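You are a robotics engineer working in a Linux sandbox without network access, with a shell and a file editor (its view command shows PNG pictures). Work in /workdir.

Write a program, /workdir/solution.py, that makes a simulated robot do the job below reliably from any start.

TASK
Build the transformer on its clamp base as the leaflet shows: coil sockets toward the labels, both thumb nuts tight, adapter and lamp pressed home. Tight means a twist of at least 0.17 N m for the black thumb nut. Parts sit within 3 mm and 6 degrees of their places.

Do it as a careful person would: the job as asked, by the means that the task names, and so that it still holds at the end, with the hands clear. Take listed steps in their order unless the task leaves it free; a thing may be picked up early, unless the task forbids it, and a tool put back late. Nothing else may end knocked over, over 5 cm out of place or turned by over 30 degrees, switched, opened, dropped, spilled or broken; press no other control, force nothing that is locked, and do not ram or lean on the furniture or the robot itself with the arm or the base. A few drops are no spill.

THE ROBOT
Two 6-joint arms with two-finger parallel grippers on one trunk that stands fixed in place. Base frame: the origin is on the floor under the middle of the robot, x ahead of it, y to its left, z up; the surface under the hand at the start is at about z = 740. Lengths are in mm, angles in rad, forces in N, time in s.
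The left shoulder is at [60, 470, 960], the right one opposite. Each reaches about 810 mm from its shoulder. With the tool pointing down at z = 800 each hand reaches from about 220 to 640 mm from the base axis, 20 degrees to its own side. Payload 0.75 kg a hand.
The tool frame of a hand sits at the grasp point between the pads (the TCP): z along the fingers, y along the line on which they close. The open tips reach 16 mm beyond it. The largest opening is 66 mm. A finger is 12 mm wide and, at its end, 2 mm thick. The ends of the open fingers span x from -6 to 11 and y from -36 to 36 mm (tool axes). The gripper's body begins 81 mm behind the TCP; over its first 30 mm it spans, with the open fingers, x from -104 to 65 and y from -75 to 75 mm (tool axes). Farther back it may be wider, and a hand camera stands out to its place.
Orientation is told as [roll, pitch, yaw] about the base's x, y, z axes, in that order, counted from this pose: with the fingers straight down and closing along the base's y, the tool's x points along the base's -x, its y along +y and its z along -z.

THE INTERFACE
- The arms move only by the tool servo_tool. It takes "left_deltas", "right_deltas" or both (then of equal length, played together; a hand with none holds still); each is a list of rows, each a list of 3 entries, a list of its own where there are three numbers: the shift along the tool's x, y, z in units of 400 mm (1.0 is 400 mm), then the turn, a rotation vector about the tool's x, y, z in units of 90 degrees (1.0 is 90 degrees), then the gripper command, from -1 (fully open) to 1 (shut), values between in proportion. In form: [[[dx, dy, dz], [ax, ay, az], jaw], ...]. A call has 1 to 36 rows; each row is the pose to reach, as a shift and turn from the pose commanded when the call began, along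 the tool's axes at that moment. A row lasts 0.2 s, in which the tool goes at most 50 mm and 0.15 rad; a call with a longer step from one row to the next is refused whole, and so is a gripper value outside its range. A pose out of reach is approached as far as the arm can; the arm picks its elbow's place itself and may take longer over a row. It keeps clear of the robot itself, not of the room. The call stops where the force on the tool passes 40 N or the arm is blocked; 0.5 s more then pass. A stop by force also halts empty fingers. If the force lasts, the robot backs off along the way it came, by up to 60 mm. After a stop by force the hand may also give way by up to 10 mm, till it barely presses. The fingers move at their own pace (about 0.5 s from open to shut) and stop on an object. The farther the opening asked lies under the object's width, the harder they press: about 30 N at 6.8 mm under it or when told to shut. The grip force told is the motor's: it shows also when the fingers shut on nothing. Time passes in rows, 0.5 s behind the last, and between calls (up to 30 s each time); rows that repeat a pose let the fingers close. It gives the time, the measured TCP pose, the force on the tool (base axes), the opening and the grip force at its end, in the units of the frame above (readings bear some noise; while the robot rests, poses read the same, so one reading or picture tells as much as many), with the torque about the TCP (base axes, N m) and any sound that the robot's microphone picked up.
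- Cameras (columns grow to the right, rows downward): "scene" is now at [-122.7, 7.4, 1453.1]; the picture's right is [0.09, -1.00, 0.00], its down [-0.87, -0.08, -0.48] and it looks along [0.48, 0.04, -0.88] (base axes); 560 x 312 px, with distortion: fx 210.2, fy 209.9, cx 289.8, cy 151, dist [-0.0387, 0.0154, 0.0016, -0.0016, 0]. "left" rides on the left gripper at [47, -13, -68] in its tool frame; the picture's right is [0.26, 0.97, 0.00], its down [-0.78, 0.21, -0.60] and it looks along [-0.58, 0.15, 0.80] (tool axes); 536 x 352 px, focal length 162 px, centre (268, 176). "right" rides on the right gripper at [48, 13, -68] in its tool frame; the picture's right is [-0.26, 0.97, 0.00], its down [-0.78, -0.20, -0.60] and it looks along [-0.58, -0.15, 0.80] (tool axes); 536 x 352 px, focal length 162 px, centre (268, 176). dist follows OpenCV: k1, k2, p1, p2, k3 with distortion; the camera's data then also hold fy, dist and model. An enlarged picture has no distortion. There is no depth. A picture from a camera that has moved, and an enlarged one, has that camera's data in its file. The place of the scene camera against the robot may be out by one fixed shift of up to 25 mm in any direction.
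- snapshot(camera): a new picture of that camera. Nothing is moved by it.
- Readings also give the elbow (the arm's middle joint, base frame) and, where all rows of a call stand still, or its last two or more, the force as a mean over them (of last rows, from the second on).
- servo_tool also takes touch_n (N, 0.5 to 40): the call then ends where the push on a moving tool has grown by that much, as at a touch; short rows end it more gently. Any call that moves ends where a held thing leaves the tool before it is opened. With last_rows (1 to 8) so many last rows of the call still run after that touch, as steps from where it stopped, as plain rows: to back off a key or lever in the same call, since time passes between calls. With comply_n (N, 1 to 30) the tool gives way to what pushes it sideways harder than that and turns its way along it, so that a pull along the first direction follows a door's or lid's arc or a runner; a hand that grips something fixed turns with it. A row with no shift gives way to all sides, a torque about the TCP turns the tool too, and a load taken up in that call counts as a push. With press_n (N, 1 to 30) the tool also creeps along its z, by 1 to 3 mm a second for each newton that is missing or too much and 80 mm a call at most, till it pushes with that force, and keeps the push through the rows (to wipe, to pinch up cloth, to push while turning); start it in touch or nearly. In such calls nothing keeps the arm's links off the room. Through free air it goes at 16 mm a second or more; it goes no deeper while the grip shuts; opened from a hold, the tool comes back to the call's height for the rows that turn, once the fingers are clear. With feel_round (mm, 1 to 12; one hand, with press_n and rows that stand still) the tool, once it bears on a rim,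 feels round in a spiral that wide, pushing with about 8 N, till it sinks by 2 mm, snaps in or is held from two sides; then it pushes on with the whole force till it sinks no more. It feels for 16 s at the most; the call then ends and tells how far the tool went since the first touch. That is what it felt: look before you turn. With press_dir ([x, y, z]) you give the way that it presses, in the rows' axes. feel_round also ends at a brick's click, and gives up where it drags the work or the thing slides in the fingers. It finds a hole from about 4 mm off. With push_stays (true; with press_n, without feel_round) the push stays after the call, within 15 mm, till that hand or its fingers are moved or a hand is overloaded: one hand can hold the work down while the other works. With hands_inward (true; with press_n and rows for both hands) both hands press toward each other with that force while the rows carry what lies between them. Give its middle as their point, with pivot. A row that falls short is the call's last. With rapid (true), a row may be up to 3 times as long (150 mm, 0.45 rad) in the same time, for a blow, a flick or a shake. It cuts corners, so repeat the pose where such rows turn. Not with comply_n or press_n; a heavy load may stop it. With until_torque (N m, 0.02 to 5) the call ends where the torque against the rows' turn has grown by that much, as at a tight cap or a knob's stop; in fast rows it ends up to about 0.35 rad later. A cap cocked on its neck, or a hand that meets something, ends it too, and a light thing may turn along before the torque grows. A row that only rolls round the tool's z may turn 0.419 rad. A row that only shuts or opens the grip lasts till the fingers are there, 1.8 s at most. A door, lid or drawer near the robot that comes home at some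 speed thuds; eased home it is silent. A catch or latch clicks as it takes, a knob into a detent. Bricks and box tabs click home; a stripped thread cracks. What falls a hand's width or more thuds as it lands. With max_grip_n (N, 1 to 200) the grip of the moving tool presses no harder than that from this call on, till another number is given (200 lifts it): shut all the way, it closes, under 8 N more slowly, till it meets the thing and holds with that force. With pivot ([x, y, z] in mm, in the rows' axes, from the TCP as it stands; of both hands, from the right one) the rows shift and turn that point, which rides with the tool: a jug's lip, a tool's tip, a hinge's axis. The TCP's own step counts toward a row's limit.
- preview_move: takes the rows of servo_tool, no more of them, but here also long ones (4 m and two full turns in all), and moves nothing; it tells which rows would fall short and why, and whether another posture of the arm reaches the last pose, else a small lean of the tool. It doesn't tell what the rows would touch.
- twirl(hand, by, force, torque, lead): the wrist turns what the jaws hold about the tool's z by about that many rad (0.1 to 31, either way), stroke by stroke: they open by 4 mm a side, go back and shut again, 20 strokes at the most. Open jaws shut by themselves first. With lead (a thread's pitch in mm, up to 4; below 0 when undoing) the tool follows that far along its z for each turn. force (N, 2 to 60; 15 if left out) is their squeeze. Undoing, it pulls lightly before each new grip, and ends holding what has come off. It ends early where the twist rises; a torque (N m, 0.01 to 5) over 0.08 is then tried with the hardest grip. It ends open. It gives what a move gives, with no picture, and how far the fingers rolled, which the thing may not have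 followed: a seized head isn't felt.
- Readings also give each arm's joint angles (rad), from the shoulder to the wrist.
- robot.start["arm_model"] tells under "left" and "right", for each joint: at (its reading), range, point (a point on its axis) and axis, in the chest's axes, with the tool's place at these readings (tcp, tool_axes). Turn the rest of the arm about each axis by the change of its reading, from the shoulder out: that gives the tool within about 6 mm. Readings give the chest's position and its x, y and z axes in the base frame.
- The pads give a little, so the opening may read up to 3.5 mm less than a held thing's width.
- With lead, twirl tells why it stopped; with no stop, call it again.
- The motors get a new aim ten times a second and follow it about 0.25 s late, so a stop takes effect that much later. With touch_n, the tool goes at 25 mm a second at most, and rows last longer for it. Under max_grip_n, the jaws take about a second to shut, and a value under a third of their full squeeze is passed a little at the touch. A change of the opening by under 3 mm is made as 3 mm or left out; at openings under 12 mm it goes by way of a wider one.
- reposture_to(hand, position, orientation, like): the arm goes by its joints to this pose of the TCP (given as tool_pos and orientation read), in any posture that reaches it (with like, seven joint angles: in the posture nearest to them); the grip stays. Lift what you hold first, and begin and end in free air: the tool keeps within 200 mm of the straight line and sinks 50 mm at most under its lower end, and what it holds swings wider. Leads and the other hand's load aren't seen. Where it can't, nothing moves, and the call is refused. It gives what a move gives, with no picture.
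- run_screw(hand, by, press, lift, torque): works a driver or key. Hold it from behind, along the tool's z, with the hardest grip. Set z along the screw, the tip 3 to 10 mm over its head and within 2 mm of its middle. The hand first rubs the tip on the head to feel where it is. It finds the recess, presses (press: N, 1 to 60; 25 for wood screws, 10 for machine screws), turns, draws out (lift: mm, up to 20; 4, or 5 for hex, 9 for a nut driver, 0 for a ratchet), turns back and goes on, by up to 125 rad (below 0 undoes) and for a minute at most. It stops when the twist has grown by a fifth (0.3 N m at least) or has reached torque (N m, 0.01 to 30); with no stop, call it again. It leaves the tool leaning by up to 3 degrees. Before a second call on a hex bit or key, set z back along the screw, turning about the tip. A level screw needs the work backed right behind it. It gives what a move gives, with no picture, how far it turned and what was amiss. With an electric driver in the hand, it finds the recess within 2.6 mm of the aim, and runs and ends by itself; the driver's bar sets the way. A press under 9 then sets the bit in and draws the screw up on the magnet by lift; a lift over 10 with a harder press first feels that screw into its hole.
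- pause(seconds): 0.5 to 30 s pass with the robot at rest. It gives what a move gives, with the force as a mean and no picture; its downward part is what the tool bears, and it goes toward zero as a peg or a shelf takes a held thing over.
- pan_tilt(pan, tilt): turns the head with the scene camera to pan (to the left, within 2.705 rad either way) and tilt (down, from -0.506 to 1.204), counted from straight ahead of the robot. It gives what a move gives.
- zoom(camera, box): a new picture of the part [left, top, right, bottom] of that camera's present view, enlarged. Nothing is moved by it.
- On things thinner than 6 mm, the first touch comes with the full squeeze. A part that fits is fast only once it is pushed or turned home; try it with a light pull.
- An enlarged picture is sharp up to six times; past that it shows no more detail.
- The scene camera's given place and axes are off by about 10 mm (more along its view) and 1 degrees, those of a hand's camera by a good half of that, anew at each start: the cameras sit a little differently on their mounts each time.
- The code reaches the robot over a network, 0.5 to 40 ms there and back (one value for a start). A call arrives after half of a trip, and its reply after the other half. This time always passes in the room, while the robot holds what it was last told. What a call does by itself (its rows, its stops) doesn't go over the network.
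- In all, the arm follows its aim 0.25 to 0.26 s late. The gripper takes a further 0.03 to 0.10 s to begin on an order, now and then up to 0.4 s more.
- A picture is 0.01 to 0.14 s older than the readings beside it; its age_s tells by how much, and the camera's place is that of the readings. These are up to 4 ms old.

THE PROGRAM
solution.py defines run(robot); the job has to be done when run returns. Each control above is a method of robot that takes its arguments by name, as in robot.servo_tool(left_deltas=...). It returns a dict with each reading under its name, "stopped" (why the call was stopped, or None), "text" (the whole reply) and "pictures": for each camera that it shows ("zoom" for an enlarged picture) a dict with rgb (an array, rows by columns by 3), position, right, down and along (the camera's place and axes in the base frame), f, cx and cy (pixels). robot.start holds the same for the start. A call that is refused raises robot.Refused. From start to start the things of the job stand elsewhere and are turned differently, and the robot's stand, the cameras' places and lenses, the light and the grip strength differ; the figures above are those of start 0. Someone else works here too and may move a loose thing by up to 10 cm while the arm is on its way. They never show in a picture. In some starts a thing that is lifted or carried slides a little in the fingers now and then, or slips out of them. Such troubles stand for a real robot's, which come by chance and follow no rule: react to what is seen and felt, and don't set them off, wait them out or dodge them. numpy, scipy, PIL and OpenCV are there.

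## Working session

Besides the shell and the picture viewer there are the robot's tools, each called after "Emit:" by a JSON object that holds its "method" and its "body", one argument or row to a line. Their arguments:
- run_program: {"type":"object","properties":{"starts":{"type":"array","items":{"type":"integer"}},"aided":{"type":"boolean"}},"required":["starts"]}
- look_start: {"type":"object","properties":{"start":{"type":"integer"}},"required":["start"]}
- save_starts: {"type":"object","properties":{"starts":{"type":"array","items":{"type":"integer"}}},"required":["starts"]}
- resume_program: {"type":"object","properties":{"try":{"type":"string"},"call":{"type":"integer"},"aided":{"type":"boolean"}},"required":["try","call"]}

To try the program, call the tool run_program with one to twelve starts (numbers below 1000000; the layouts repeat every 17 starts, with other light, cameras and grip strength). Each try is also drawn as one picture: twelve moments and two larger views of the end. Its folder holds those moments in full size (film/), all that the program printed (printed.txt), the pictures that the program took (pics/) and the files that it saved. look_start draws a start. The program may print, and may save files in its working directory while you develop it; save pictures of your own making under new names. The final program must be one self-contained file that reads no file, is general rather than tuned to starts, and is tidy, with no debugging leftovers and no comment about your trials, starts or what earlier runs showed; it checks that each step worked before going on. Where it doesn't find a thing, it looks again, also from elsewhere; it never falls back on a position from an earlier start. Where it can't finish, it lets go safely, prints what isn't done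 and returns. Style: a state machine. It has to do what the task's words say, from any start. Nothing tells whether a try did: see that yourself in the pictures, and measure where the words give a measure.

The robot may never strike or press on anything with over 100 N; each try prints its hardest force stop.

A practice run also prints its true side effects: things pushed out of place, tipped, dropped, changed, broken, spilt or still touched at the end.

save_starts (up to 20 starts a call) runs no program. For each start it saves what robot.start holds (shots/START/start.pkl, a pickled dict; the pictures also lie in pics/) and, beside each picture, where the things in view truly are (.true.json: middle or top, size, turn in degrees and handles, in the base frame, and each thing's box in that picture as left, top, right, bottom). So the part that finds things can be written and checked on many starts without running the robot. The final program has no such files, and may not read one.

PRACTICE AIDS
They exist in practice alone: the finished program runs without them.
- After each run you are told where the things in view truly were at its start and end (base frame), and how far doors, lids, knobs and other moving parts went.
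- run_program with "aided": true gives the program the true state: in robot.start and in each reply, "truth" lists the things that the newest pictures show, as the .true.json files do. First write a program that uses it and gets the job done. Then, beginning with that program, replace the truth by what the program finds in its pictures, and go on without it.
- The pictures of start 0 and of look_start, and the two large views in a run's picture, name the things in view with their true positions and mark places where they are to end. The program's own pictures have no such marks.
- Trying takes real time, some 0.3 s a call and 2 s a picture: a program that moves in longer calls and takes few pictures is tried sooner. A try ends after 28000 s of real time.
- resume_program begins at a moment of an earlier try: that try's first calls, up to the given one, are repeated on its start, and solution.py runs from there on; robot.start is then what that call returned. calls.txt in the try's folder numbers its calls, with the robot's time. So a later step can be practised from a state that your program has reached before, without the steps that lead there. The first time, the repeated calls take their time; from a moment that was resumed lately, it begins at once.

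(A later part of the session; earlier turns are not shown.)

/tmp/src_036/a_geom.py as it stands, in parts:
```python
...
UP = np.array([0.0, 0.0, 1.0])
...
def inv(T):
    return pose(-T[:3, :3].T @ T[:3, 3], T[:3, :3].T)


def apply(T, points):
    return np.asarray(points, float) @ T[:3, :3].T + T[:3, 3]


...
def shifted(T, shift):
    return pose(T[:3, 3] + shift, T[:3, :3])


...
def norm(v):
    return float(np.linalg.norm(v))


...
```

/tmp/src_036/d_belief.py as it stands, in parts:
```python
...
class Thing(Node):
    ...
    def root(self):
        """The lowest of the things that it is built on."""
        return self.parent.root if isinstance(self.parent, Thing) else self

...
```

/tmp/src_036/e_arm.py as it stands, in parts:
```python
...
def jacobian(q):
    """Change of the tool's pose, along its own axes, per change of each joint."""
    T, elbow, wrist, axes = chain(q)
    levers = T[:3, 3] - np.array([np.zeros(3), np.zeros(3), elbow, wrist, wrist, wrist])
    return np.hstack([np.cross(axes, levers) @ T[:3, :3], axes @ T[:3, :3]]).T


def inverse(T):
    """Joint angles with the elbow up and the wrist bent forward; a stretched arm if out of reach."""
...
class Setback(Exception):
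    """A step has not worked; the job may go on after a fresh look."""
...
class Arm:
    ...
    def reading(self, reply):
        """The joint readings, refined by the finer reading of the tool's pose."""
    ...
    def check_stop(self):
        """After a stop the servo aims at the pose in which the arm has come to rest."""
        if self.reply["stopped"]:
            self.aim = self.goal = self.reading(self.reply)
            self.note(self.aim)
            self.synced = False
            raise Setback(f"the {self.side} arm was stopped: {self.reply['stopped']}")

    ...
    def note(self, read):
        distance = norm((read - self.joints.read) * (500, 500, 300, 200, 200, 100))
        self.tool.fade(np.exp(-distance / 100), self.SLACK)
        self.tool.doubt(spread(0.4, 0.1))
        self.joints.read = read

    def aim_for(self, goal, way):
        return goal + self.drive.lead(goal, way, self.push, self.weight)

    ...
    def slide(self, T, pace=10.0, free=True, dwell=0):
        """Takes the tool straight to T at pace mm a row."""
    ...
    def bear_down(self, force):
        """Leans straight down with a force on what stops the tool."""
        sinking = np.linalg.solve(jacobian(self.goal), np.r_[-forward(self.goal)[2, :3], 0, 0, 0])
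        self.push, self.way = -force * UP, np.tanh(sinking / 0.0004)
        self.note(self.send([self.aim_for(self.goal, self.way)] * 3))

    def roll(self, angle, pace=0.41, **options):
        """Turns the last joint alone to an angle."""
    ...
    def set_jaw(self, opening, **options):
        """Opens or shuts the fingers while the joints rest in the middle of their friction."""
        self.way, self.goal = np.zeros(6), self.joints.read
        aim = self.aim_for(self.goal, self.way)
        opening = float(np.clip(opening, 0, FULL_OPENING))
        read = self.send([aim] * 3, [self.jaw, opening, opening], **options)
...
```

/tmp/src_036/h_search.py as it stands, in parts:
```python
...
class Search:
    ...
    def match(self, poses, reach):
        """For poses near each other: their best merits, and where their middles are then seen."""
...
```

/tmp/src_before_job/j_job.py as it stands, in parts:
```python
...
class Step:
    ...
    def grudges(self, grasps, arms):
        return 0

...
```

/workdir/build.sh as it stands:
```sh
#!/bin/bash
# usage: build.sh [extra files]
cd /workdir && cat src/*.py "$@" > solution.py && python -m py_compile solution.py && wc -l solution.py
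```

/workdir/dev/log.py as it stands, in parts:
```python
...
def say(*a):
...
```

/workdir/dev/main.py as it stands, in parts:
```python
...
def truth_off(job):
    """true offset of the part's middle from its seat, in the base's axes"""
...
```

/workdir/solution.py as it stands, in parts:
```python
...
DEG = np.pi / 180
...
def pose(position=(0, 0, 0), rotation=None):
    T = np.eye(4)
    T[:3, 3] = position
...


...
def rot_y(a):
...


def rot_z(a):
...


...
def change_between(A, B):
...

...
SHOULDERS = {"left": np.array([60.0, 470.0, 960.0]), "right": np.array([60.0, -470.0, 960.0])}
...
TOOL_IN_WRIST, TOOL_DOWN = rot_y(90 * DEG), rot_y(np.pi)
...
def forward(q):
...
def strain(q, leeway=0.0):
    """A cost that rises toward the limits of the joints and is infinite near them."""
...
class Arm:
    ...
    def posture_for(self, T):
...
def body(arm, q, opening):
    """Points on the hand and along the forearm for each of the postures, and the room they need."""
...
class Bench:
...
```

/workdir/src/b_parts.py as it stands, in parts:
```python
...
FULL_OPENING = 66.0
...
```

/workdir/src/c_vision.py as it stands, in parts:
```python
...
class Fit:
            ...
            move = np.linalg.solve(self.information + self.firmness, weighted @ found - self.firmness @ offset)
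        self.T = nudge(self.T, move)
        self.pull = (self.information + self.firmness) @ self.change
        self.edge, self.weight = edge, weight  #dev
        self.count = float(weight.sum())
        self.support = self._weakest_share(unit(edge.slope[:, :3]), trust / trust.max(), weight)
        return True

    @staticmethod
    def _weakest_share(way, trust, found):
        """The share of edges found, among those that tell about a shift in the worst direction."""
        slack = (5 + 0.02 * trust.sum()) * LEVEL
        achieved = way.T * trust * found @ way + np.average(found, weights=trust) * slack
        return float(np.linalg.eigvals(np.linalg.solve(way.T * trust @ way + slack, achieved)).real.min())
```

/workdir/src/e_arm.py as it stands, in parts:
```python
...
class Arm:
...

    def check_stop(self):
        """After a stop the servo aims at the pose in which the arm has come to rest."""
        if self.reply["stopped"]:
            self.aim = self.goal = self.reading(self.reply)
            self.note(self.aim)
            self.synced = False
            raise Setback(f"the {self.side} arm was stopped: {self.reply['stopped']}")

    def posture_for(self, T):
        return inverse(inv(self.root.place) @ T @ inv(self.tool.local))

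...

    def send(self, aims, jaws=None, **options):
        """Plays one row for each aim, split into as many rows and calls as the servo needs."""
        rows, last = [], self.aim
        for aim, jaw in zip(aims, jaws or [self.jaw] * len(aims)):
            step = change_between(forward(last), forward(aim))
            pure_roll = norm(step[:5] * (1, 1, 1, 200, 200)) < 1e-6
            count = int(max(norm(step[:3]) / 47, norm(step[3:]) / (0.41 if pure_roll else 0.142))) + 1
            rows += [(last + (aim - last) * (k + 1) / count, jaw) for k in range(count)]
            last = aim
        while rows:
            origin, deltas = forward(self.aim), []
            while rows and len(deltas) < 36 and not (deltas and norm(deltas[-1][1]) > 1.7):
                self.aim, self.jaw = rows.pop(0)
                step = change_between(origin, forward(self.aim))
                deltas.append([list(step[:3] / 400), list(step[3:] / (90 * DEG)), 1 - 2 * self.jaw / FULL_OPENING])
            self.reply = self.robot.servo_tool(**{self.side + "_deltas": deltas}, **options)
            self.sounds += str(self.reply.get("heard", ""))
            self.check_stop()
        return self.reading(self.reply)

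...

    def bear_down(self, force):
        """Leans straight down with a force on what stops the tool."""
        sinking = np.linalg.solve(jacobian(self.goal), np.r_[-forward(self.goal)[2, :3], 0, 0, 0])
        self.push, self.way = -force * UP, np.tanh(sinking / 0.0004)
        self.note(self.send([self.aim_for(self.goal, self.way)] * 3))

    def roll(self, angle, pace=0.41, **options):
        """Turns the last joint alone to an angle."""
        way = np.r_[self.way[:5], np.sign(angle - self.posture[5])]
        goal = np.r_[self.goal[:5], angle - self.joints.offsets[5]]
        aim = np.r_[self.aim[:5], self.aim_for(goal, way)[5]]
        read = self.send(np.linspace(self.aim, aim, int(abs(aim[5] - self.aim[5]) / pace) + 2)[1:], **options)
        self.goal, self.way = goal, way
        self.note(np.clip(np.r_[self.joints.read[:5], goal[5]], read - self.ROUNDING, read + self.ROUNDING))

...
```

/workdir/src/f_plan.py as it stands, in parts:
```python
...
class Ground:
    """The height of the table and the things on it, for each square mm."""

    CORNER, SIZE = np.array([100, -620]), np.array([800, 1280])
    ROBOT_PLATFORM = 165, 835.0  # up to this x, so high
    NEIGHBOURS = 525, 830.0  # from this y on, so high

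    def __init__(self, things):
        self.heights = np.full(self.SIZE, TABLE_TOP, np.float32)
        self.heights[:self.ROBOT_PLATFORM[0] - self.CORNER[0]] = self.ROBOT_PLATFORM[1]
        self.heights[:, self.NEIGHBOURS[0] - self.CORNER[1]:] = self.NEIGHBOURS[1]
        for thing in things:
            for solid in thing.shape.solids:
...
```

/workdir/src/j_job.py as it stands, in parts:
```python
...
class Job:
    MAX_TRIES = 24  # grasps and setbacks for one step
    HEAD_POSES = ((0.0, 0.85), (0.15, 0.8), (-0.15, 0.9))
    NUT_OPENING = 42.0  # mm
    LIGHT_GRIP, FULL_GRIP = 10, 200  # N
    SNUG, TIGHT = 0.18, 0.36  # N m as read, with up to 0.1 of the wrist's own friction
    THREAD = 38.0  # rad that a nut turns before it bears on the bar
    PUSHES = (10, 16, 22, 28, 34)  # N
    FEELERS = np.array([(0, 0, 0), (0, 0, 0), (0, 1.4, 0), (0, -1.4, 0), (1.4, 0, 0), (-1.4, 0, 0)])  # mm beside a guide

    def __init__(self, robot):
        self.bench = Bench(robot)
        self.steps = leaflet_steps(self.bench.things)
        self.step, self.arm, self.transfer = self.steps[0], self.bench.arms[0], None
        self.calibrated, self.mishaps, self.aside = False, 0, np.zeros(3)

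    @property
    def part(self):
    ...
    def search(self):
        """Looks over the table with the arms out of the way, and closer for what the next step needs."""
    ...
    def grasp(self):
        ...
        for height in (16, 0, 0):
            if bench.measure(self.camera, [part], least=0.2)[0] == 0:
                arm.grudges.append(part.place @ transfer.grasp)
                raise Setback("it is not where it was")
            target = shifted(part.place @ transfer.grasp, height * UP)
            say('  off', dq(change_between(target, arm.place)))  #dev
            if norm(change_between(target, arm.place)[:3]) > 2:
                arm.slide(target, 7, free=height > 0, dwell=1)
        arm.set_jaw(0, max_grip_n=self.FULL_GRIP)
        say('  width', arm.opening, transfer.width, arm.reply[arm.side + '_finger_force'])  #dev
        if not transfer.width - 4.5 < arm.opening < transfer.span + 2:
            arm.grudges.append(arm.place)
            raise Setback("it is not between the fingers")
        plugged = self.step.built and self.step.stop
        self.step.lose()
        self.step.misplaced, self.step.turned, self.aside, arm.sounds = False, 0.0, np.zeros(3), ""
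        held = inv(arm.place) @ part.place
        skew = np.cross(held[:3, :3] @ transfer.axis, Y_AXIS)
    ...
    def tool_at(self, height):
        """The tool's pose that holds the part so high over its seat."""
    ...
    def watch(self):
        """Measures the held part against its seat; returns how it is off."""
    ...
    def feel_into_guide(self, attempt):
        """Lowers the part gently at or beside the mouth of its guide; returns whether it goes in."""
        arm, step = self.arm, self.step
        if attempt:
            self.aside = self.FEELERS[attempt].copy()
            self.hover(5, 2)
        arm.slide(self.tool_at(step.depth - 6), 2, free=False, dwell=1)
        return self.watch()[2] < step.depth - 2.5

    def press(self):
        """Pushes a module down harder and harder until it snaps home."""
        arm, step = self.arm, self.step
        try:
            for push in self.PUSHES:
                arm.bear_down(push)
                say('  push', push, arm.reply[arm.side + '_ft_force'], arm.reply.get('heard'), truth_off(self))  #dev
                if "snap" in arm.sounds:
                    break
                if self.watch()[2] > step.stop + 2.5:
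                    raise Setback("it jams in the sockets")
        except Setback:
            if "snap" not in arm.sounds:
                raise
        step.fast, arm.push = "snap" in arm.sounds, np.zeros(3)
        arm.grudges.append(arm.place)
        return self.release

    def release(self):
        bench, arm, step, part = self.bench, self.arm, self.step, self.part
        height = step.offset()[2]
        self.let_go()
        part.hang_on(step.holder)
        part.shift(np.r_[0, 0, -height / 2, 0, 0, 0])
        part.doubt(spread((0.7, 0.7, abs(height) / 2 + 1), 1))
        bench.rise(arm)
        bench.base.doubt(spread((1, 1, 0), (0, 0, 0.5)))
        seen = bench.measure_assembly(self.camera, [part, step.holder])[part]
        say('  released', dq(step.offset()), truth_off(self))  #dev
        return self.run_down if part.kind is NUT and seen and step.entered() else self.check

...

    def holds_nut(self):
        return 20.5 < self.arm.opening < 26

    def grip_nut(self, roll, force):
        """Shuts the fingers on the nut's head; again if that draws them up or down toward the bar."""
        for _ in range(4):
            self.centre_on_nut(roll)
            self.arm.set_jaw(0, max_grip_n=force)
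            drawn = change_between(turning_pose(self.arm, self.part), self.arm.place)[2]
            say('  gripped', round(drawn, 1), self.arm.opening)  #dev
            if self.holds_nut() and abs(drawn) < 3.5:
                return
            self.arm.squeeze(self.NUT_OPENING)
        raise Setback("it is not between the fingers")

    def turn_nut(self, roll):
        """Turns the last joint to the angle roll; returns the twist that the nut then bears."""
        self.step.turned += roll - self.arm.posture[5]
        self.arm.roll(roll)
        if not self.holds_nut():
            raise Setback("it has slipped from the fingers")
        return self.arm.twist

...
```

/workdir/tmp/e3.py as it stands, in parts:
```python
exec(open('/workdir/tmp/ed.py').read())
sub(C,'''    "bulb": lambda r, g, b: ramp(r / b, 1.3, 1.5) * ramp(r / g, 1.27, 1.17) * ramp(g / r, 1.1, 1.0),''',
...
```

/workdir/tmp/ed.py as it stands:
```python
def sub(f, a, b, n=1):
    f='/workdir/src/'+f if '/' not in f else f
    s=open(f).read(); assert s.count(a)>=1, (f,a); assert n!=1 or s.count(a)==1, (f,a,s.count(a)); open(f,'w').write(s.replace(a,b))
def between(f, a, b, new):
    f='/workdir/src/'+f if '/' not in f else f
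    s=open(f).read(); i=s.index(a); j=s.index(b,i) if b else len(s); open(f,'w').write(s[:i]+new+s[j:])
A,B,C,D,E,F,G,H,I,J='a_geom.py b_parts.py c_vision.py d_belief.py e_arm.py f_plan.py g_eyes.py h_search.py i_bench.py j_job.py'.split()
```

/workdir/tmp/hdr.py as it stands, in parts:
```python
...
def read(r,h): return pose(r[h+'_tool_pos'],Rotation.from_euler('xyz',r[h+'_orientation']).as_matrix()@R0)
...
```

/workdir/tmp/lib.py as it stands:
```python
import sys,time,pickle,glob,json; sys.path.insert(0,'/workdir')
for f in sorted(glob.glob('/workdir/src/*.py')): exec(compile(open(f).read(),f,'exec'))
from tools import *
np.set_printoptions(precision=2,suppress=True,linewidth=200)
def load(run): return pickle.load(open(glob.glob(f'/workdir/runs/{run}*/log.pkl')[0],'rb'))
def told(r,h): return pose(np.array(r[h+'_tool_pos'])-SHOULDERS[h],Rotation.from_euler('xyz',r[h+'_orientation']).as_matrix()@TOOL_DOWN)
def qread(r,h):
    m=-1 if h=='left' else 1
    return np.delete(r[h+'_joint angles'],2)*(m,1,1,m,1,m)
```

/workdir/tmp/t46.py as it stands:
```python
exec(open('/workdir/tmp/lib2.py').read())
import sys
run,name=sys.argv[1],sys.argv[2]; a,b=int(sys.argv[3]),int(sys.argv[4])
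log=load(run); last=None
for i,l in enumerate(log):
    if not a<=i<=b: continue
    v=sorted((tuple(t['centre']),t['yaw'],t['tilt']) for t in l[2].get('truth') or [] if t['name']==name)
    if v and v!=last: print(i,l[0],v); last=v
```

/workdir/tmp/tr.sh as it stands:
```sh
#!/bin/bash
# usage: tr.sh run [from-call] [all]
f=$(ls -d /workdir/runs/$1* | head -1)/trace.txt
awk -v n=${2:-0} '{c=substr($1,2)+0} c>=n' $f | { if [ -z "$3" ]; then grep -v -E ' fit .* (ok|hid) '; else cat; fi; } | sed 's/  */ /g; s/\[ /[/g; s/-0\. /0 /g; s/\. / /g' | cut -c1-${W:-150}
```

```bash
cd /workdir && cat > exp/body.py <<'EOF'
import pickle,re
def run(robot):
    bench=Bench(robot); rnd=np.random.default_rng(1); out=[]
    for arm in bench.arms:
        n=0
        while n<70:
            lean=rnd.uniform(0,85)*DEG if rnd.random()<.8 else 0
            R=rot_z(rnd.uniform(-70,70)*DEG)@rot_y(-lean)@TOOL_DOWN@rot_z(rnd.choice([0,np.pi,np.pi,rnd.uniform(-3,3)]))
            y,z=rnd.uniform(-300,300),rnd.uniform(765,900)
            Ts=[pose((x,y,z),R) for x in np.linspace(460,150,32)]
            q=arm.posture_for(np.array(Ts)); ok=np.isfinite(strain(q))
            pts,room=body(arm,q,40)
            if not ok[:16].all() or pts[0,:,2].min()<745: continue
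            n+=1
            o=pose(SHOULDERS[arm.side])@forward(arm.joints.read)
            via=[pose(SHOULDERS[arm.side])@forward(arm.joints.read+(q[0]-arm.joints.read)*k) for k in (.25,.5,.75)]
            rows=[]
            for T in via+Ts:
                s=change_between(o,T); rows.append([list(s[:3]/400),list(s[3:]/(90*DEG)),-0.2])
            try: t=robot.preview_move(**{arm.side+'_deltas':rows})['text']
            except robot.Refused as e: t='REFUSED '+str(e)
            out.append((arm.side,Ts,ok,t))
    pickle.dump(out,open('body.pkl','wb'))
    for o in out[:3]: print(o[3][:500])
EOF
cat src/[a-i]*.py exp/body.py > solution.py
```

```text
(no output)
```

Emit:
{"method": "run_program", "body": {
  "starts": [0],
  "aided": true
}}

```text
start 0: the program ran to its end; ended at 3 s after 140 calls; force stops 0; side effects: none; picture: runs/037_start0/film.png
truly, at the start (base frame, mm): horseshoe core middle [450.0, 265.0, 784.0], turned -90.0 degrees; iron yoke middle [334.0, 255.0, 759.0], turned 29.0 degrees; clamp bar middle [522.0, 265.0, 764.0], turned -90.0 degrees; blue coil middle [432.0, -180.0, 771.0], turned -90.0 degrees; red coil middle [437.0, -98.0, 771.0], turned 81.0 degrees; black thumb nut middle [324.0, -232.0, 756.0], turned 83.0 degrees; black thumb nut middle [345.0, -170.0, 756.0], turned 90.0 degrees; coax adapter middle [478.0, -247.0, 755.0], turned -67.0 degrees; white lamp module middle [302.0, -26.0, 757.0], turned 141.0 degrees; clamp base middle [445.0, 70.0, 813.0], turned -90.0 degrees; transformer kit board middle [435.0, 70.0, 754.0], turned -90.0 degrees; transformer leaflet middle [729.0, 134.0, 873.0], turned -87.0 degrees
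truly, at the end (base frame, mm): horseshoe core middle [450.0, 265.0, 784.0], turned -90.0 degrees; iron yoke middle [334.0, 255.0, 759.0], turned 29.0 degrees; clamp bar middle [522.0, 265.0, 764.0], turned -90.0 degrees; blue coil middle [432.0, -180.0, 771.0], turned -90.0 degrees; red coil middle [437.0, -98.0, 771.0], turned 81.0 degrees; black thumb nut middle [324.0, -232.0, 756.0], turned 83.0 degrees; black thumb nut middle [345.0, -170.0, 756.0], turned 90.0 degrees; coax adapter middle [478.0, -247.0, 755.0], turned -67.0 degrees; white lamp module middle [302.0, -26.0, 757.0], turned 141.0 degrees; clamp base middle [445.0, 70.0, 813.0], turned -90.0 degrees; transformer kit board middle [435.0, 70.0, 754.0], turned -90.0 degrees; transformer leaflet middle [729.0, 134.0, 873.0], turned -87.0 degrees
left hand would fall short: row 4, 5, 6, 7, 8, 9, 10, 11, 12, 13, 14, 15, 16, 17, 18, 19, 20, 21, 22, 23, 24, 25, 26, 27, 28, 29, 30, 31, 32, 33, 34, 35 (row 4: joint 6 at its end (1 is at the shoulder); short by 5.0 mm and 0.576 rad; another posture of the arm reaches the last pose)
left hand would fall short: row 30, 31, 32, 33, 34, 35 (row 30: the arm would meet the robot's body; short by 6.0 mm and 0.0 rad; no clear posture reaches the last pose from here)
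every row is in reach
```

```bash
cd /workdir && cat > tmp/t55.py <<'EOF'
exec(open('/workdir/tmp/lib2.py').read())
import re,collections
out=pickle.load(open('runs/037_start0/body.pkl','rb')); why=collections.Counter(); data=[]
for side,Ts,ok,t in out:
    m=re.search(r'\(row (\d+): ([^;]*); short by ([\d.]+) mm and ([\d.]+)',t)
    why[m.group(2)[:30] if m else t[:20]]+=1
    if m and 'body' in m.group(2) and int(m.group(1))>4:
        T=shifted(Ts[int(m.group(1))-4],np.array([float(m.group(3)),0,0])); data.append((side,T))
print(why)
class A: pass
res=[]
for side,T in data:
    a=A(); a.side=side; a.root=A(); a.root.place=pose(SHOULDERS[side])
    q=inverse(inv(a.root.place)@T); pts,room=body(a,q[None],40); pts=pts[0]
    d=np.hypot(np.maximum(pts[:,0]-165,0),np.maximum(pts[:,2]-835,0))-np.where(room>30,room,0)
    k=d.argmin(); loc=apply(inv(T),pts[k])
    res.append((round(float(d[k])),side[0],pts[k].round(),loc.round(),T[:3,3].round(),round(np.arccos(-T[2,2])/DEG)))
for r in sorted(res,key=lambda r:r[0])[::2]: print(*r)
EOF
python tmp/t55.py | sed 's/\. / /g; s/\.\]/]/g; s/  */ /g'
```

```text
Counter({"the arm would meet the robot's": 81, 'every row is in reac': 35, 'joint 6 at its end (1 is at th': 16, 'the arm is stretched': 3, 'joint 2 at its end (1 is at th': 2, 'joint 4 at its end (1 is at th': 2, "the arm can't take that pose f": 1})
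-13 r [ 148 -151 870] [ 0 0 -200] [ 345 -151 837] 81
0 l [163 101 828] [ 64 -26 -96] [281 92 823] 54
0 l [167 49 883] [ -0 0 -200] [323 2 767] 55
0 l [158 191 818] [-116 -21 -141] [336 202 773] 36
0 l [164 -67 832] [ 17 -23 -8] [183 -45 837] 41
0 l [163 76 834] [ 28 -26 -39] [216 84 823] 41
0 l [158 62 829] [-116 -21 -141] [316 150 860] 61
0 l [160 225 833] [ 31 64 -77] [260 253 821] 60
0 r [ 157 -137 834] [ 53 16 -72] [ 216 -171 774] 13
0 r [ 162 -141 827] [ 31 -76 -101] [279 -85 814] 66
0 r [ 157 -277 835] [ 25 25 -30] [ 200 -295 835] 51
0 r [ 161 -119 832] [-116 -21 -141] [ 340 -157 815] 46
0 r [ 154 -148 827] [-116 21 -141] [ 336 -174 833] 64
0 r [ 161 -169 814] [-116 7 -141] [ 336 -222 803] 47
1 r [ 166 -160 828] [ 31 76 -101] [ 295 -180 829] 54
2 r [144 -30 837] [ 64 6 -72] [ 205 -105 840] 50
3 r [ 165 -235 838] [-116 7 -127] [ 335 -262 833] 46
3 r [168 59 830] [ 64 26 -84] [270 38 800] 37
4 r [ 165 -129 839] [-8 22 -2] [ 175 -107 841] 25
5 r [ 169 -228 837] [ 31 -26 -48] [ 222 -216 805] 23
6 r [ 171 -218 833] [ 19 76 -101] [ 294 -205 864] 83
8 l [161 387 843] [-116 7 -99] [254 280 899] 62
8 r [ 172 -180 837] [ 31 26 -48] [ 224 -187 802] 19
9 r [ 174 -194 834] [ -17 76 -101] [ 289 -236 799] 61
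10 l [171 -39 843] [ 18 -42 -30] [221 -51 828] 33
10 l [175 269 833] [ 64 -6 -84] [269 284 788] 27
10 r [166 10 844] [-10 38 -22] [208 -3 854] 42
11 r [ 176 -172 835] [-13 23 -15] [ 191 -150 820] 0
13 l [172 93 846] [ 20 46 -39] [225 81 813] 15
14 l [179 192 838] [10 25 9] [197 173 847] 0
15 r [ 163 -225 850] [ 64 26 -72] [ 231 -213 778] 0
16 l [179 156 843] [ -7 -32 -8] [207 138 835] 0
16 r [ 180 -221 841] [-15 24 -22] [ 203 -204 819] 0
17 l [180 171 844] [ -7 -32 -8] [212 164 836] 6
17 r [ 178 -215 846] [-11 42 -30] [ 225 -221 823] 24
17 r [ 181 -181 842] [-11 42 -30] [ 209 -148 812] 0
18 l [182 228 841] [ 13 -32 -8] [216 233 833] 0
19 r [182 -93 843] [ 22 -49 -48] [ 234 -106 795] 0
20 l [182 104 845] [-13 -46 -39] [229 100 806] 0
21 r [ 186 -284 833] [ 22 -49 -48] [ 240 -284 785] 0
30 l [191 293 851] [-7 32 -8] [224 300 846] 23
```

```bash
cd /workdir && cat > tmp/t56.py <<'EOF'
exec(open('/workdir/tmp/lib2.py').read())
import re,sys
for d in sorted(glob.glob('/workdir/runs/'+sys.argv[1]+'_*')):
    run=os.path.basename(d); log=load(run); out=[]; cur=None
    for l in open(d+'/trace.txt'):
        m=re.match(r'\[(\d+) \d+s\] +push (\d+) \[(.*?)\] (.*?)(T\[|$)',l)
        if m:
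            i=int(m.group(1)); k,r=log[i][1],log[i][2]; h='left' if 'left_deltas' in k else 'right'
            R=Rotation.from_euler('xyz',r[h+'_orientation']).as_matrix()@TOOL_DOWN; F=np.array(eval(m.group(3)))
            if m.group(2)=='10': cur=[f'{h[0]}{np.arccos(-R[2,2])/DEG:.0f}°',''];out.append(cur)
            cur[1]=f'p{m.group(2)} lat{norm(F[:2]):.0f} z{F[2]:.0f} '+('SNAP' if 'snap' in m.group(4) else '--')
    print(run,' | '.join(' '.join(c) for c in out))
EOF
python tmp/t56.py 03[56]
```

```text
035_start34 l39° p16 lat3 z13 SNAP | r39° p22 lat16 z22 SNAP
035_start36 r43° p22 lat20 z24 SNAP | r52° p22 lat2 z21 SNAP
035_start41 l38° p22 lat13 z17 SNAP | r38° p28 lat10 z25 SNAP
035_start43 l38° p22 lat14 z16 SNAP | r40° p22 lat14 z22 SNAP
035_start45 l39° p34 lat20 z26 -- | l69° p22 lat3 z19 SNAP
035_start46 l35° p34 lat10 z28 SNAP
035_start47 l36° p34 lat19 z28 --
035_start48 r59° p16 lat10 z14 SNAP | r33° p28 lat12 z24 SNAP
035_start49 l36° p28 lat14 z22 SNAP | r50° p22 lat15 z19 SNAP
035_start50 r64° p10 lat3 z17 -- | r46° p28 lat15 z25 SNAP | r39° p22 lat22 z22 SNAP
036_start41 l38° p22 lat10 z17 SNAP | r38° p22 lat19 z24 SNAP
036_start46 l38° p28 lat16 z25 SNAP
036_start47 l36° p28 lat18 z20 SNAP
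036_start51 l47° p28 lat11 z22 SNAP | r39° p28 lat14 z26 SNAP
036_start52 r56° p16 lat11 z17 SNAP | r28° p28 lat26 z27 -- | r26° p22 lat13 z21 SNAP
036_start53 r55° p16 lat3 z16 SNAP | r51° p22 lat5 z19 SNAP
036_start54 r46° p28 lat8 z26 SNAP | r40° p22 lat10 z19 SNAP
036_start55 l37° p28 lat16 z21 SNAP
036_start56 l40° p34 lat5 z21 -- | l11° p34 lat11 z25 -- | l12° p34 lat12 z23 SNAP | l42° p34 lat2 z12 -- | r28° p28 lat22 z32 --
036_start57 l38° p28 lat6 z26 SNAP | r35° p28 lat20 z25 SNAP
```

```bash
cd /workdir && t(){ W=130 tmp/tr.sh $1 $2 | grep -v "==\| fit \|locate" | head -$3 | cut -c1-125 | awk '{$2="";print}'; echo; }; t 036_start56 1208 16; n=$(grep -m1 "push 22" runs/035_start47/trace.txt | sed 's/\[\([0-9]*\) .*/\1/');  t 035_start47 $n 9; python tmp/t46.py 036_start56 "white lamp module" 1208 1232 | tr '\n' ' '; python tmp/t46.py 036_start56 "red coil" 1208 1232 | tr '\n' ' '; echo;  python tmp/t46.py 036_start52 "white lamp module" 733 783 | tr '\n' ' ' | cut -c1-600
```

```text
[1208  off seat [0.2 1.1 10.2 0 0.2 0.1] F [0.9, 4.0, 4.2] T[2 0 10.] y180 t2
[1211  off seat [0.1 1 9.2 0 0.3 0 ] F [-3.2, -7.5, 8.3] T[2 0 9.] y180 t1
[1212  push 10 [5.4, 16.6, 18.3] None T[3 0 5.] y180 t1
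[1214  off seat [0.5 0.9 5.2 0.1 0 0.2] F [5.4, 16.6, 18.3] T[3 0 5.] y180 t1
[1215  push 16 [-3.5, -11.2, 18.5] None T[3 0 5.] y180 t1
[1217  off seat [0.4 0.8 5.3 0.1 -0.2 0.2] F [-3.5, -11.2, 18.5] T[3 0 5.] y180 t1
[1218  push 22 [1.3, -2.5, 24.8] None T[3 0 5.] y180 t1
[1220  off seat [0.4 1 4.9 0.1 -0.3 0.2] F [1.3, -2.5, 24.8] T[3 0 5.] y180 t1
[1221  push 28 [7.6, 20.5, 31.8] None T[3 -1 4.] y180 t1
[1223  off seat [0.6 0.9 3.7 0.5 -0.2 0.3] F [7.6, 20.5, 31.8] T[3 -1 4.] y180 t1
[1227  released [0.1 -0.8 3.3 0.7 -0.5 -1.2] T[0 -2 0.] y178 t1
[1231  check lamp 0.67 [-0.2 -1.3 2 1 0.2 -1.9] T[0 -2 0.] y178 t1

[747  push 22 [5.6, -6.7, 19.2] None T[-1 0 2.] y180 t2
[749  off seat [-0.8 -0.4 2.1 -0.2 0.7 -0.4] F [5.6, -6.7, 19.2] T[-2 -2 -1.] y180 t3
[750  push 28 [9.9, -10.5, 21.8] None T[-2 -2 -2.] y180 t3
[752  off seat [-1.2 -1.2 -2.1 0.9 1.1 -0.6] F [9.9, -10.5, 21.8] T[-2 -2 -2.] y180 t4
[753  push 34 [10.8, -15.5, 27.9] None T[-2 -2 -2.] y180 t4
[755  off seat [-1.1 -1.5 -2.4 2.2 1.2 -0.8] F [10.8, -15.5, 27.9] T[-2 -2 -2.] y180 t5
[758  released [-0.7 -0.9 -0.9 1.5 0.9 -0.7] T[-1 0 -1.] y180 t2
[762  check adapter 0.7 [-0.8 -0.8 -0.2 2.7 0.3 -0.6] T[-1 0 -1.] y180 t2
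[762  lamp right at [493.3 -113.8 757.5 59.5 82.7 82.7] grasp [0 10.4 0.5 58.1 58.1 -75.7] rest [409.5 -133.7 757.5 89 1

1208 zoom [((357.0, 85.0, 828.0), 89.0, 2)] 1209 servo_tool [((357.0, 85.0, 827.0), 89.0, 1)] 1212 servo_tool [((357.0, 84.0, 823.0), 89.0, 1)] 1221 servo_tool [((356.0, 84.0, 822.0), 89.0, 1)] 1224 servo_tool [((355.0, 84.0, 818.0), 89.0, 2)] 1225 servo_tool [((355.0, 85.0, 818.0), 89.0, 2)] 1226 servo_tool [((355.0, 87.0, 818.0), 87.0, 1)] 1208 zoom [((381.0, 85.0, 805.0), -90.0, 2)] 1209 servo_tool [((381.0, 85.0, 805.0), -91.0, 2)] 1212 servo_tool [((380.0, 85.0, 805.0), -91.0, 2)] 1218 servo_tool [((380.0, 85.0, 805.0), -91.0, 3)] 1224 servo_tool [((379.0, 85.0, 805.0), -91.0, 1)] 1226 servo_tool [((380.0, 86.0, 805.0), -93.0, 1)] 
733 zoom [((459.0, -15.0, 827.0), 90.0, 2)] 734 servo_tool [((458.0, -15.0, 821.0), 90.0, 2)] 740 servo_tool [((458.0, -15.0, 820.0), 90.0, 2)] 741 zoom [((458.0, -16.0, 820.0), 90.0, 2)] 742 zoom [((457.0, -17.0, 817.0), 90.0, 2)] 743 servo_tool [((457.0, -17.0, 816.0), 90.0, 3)] 746 servo_tool [((456.0, -17.0, 816.0), 90.0, 4)] 747 servo_tool [((454.0, -18.0, 826.0), 91.0, 3)] 748 reposture_to [((454.0, -18.0, 827.0), 91.0, 3)] 749 zoom [((454.0, -18.0, 826.0), 91.0, 3)] 751 servo_tool [((454.0, -18.0, 838.0), 90.0, 2)] 753 zoom [((455.0, -18.0, 838.0), 90.0, 2)] 754 servo_tool [((452.0, -22
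```

```bash
cd /workdir && cat > tmp/e4.py <<'EOF'
exec(open('/workdir/tmp/ed.py').read())
sub(F,'ROBOT_PLATFORM = 165, 835.0  # up to this x, so high','ROBOT_PLATFORM = 178, 843.0  # up to this x, so high, with the margin that the servo keeps')
between(E,'''    def check_stop(self):''','''    def posture_for(self''','''    def check_stop(self):
        """After a stop the servo aims at the pose in which the arm rests; at the end of its reach, near that."""
        stopped = self.reply["stopped"]
        if stopped or "out of reach" in self.reply["text"]:
            self.goal, self.synced = self.reading(self.reply), False
            self.aim = self.goal if stopped else self.aim_for(self.goal, self.way)
            self.note(self.goal)
            raise Setback(f"the {self.side} arm was stopped: {stopped or 'out of reach'}")

''')
sub(E,'''    def send(self, aims, jaws=None, **options):''','''    @staticmethod
    def row(origin, aim, jaw):
        step = change_between(forward(origin), forward(aim))
        return [list(step[:3] / 400), list(step[3:] / (90 * DEG)), 1 - 2 * jaw / FULL_OPENING]

    def send(self, aims, jaws=None, **options):''')
sub(E,'''            origin, deltas = forward(self.aim), []
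''','''            origin, deltas = self.aim, []
''')
sub(E,'''                step = change_between(origin, forward(self.aim))
                deltas.append([list(step[:3] / 400), list(step[3:] / (90 * DEG)), 1 - 2 * self.jaw / FULL_OPENING])
''','''                deltas.append(self.row(origin, self.aim, self.jaw))
''')
between(E,'''    def bear_down(self''','''    def roll(self''','''    def bear_down(self, force):
        """Leans straight down with a force on what stops the tool; returns whether the servo can aim so far."""
        sinking = np.linalg.solve(jacobian(self.goal), np.r_[-forward(self.goal)[2, :3], 0, 0, 0])
        self.push, self.way = -force * UP, np.tanh(sinking / 0.0004)
        aim = self.aim_for(self.goal, self.way)
        if "fall short" in self.robot.preview_move(**{self.side + "_deltas": [self.row(self.aim, aim, self.jaw)]})["text"]:
            return False
        self.note(self.send([aim] * 4))
        return True

''')
between(J,'''    def press(self):''','''    def release(self):''','''    def press(self):
        """Pushes a module down harder and harder until it is heard or seen to snap home."""
        arm, step, height = self.arm, self.step, self.step.stop
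        try:
            for push in self.PUSHES:
                if height < self.HOME or not arm.bear_down(push):
                    break
                say('  push', push, arm.reply[arm.side + '_ft_force'], arm.reply.get('heard'), truth_off(self))  #dev
                if "snap" in arm.sounds:
                    break
                height = self.watch()[2]
                if height > step.stop + 2.5:
                    raise Setback("it jams in the sockets")
        except Setback:
            if "snap" not in arm.sounds:
                raise
        step.fast, arm.push = "snap" in arm.sounds or height < self.HOME, np.zeros(3)
        arm.grudges.append(arm.place)
        return self.release

''')
sub(J,'''    PUSHES = (10, 16, 22, 28, 34)  # N
''','''    PUSHES = (10, 16, 22, 28, 34)  # N
    HOME = 0.7  # mm over its seat, under which a module is past its catch
''')
sub(J,'''        arm.slide(self.tool_at(step.depth - 6), 2, free=False, dwell=1)
        return self.watch()[2] < step.depth - 2.5
''','''        for height in (step.depth - 6, step.depth - 9):
            arm.slide(self.tool_at(height), 2, free=False, dwell=1)
            if self.watch()[2] > height + 3.5 + step.stop / 3:
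                return False
        return True
''')
sub(J,'''    def holds_nut(self):
        return 20.5 < self.arm.opening < 26

''','')
sub(J,'if self.holds_nut() and abs(drawn) < 3.5:','if 20.5 < self.arm.opening < 26 and abs(drawn) < 3.5:')
sub(J,'if not self.holds_nut():','if not 12 < self.arm.opening < 26:')
sub(J,'''        arm.set_jaw(0, max_grip_n=self.FULL_GRIP)
        say('  width\'''','''        if norm(change_between(target, arm.place)[:3]) > 9:
            arm.grudges.append(target)
            raise Setback("the hand does not get to it")
        arm.set_jaw(0, max_grip_n=self.FULL_GRIP)
        say('  width\'''')
EOF
python tmp/e4.py; python - <<'EOF'
import re,glob,numpy as np,collections
# heights reached at the feel step and at the stop, by part
H=collections.defaultdict(list)
for f in glob.glob('/workdir/runs/03[56]_*/trace.txt'):
    part=None; hs=None
    for l in open(f):
        m=re.match(r'\[\d+ \d+s\] (core|blue coil|red coil|bar|thumb nut|adapter|lamp|yoke) (left|right) at',l)
        if m: part=m.group(1)
        if '== ' in l:
            if hs and len(hs)==2: H[part].append(hs)
            hs=[] if '== insert' in l else None
        elif hs is not None and 'off seat' in l: hs.append(float(l.split('[')[2].split()[2].rstrip(']')))
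for k,v in H.items(): v=np.array(v); print(k,len(v),np.percentile(v[:,0],[0,50,90,100]).round(1),np.percentile(v[:,1],[0,50,90,100]).round(1))
EOF
```

```text
core 26 [10.5 13.6 15.8 16.4] [-1.9 -1.  14.6 17.3]
blue coil 19 [40.2 44.  44.9 45.7] [-0.7 -0.5 -0.3  1. ]
red coil 18 [40.7 43.9 46.  47.2] [-0.4 -0.2 -0.1  0.4]
bar 19 [14.6 18.3 19.5 19.8] [-1.   0.5  1.9 12.4]
thumb nut 30 [ 4.6  8.2 10.  10.7] [3.9 5.1 5.6 6.2]
adapter 20 [ 9.8 11.  12.1 12.5] [ 5.9  8.4 10.7 12.8]
lamp 14 [10.2 11.1 11.9 12.4] [ 8.6  9.4 10.6 11. ]
```

```bash
cd /workdir && cat > tmp/e5.py <<'EOF'
exec(open('/workdir/tmp/ed.py').read())
sub(J,'''        for height in (step.depth - 6, step.depth - 9):
            arm.slide(self.tool_at(height), 2, free=False, dwell=1)
            if self.watch()[2] > height + 3.5 + step.stop / 3:
''','''        for sunk in (6,) if step.stop else (6, 9):
            arm.slide(self.tool_at(step.depth - sunk), 2, free=False, dwell=1)
            if self.watch()[2] > step.depth - sunk + 3.5:
''')
EOF
python tmp/e5.py; ./build.sh dev/log.py dev/main.py; timeout 560 python tmp/tplan.py 9 5 1 3 2>&1 | cut -c1-150 | tail -42
```

```text
2688 solution.py
5 10 s core:L7>7  coil:L45>44  coil:R29>30  yoke:L14>15  bar:L0>0  nut:R22>22 L0>0  nut:R15>15  adap:R7>7 L52>37  lamp:R15>15 L52>37 
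1 4 s core:L38>37!15.4/0.78  coil:R52>52  coil:R35>30  yoke:[skew 17 w20/23]L25>25 L37>37  bar:L30>29  nut:R45>45  nut:R14>15  adap:R37>52  lamp:R30>6
3 9 s core:[skew 19 w20/29]R40!17.2/1.05>39(fold 0s) R14>75  coil:R22>22  coil:R30>30  yoke:L29>29  bar:L30>29  nut:R15>75  nut:R0>0  adap:R37>52  lam
```

```bash
cd /workdir && rm -rf /tmp/src_038 && cp -r src /tmp/src_038
```

```text
(no output)
```

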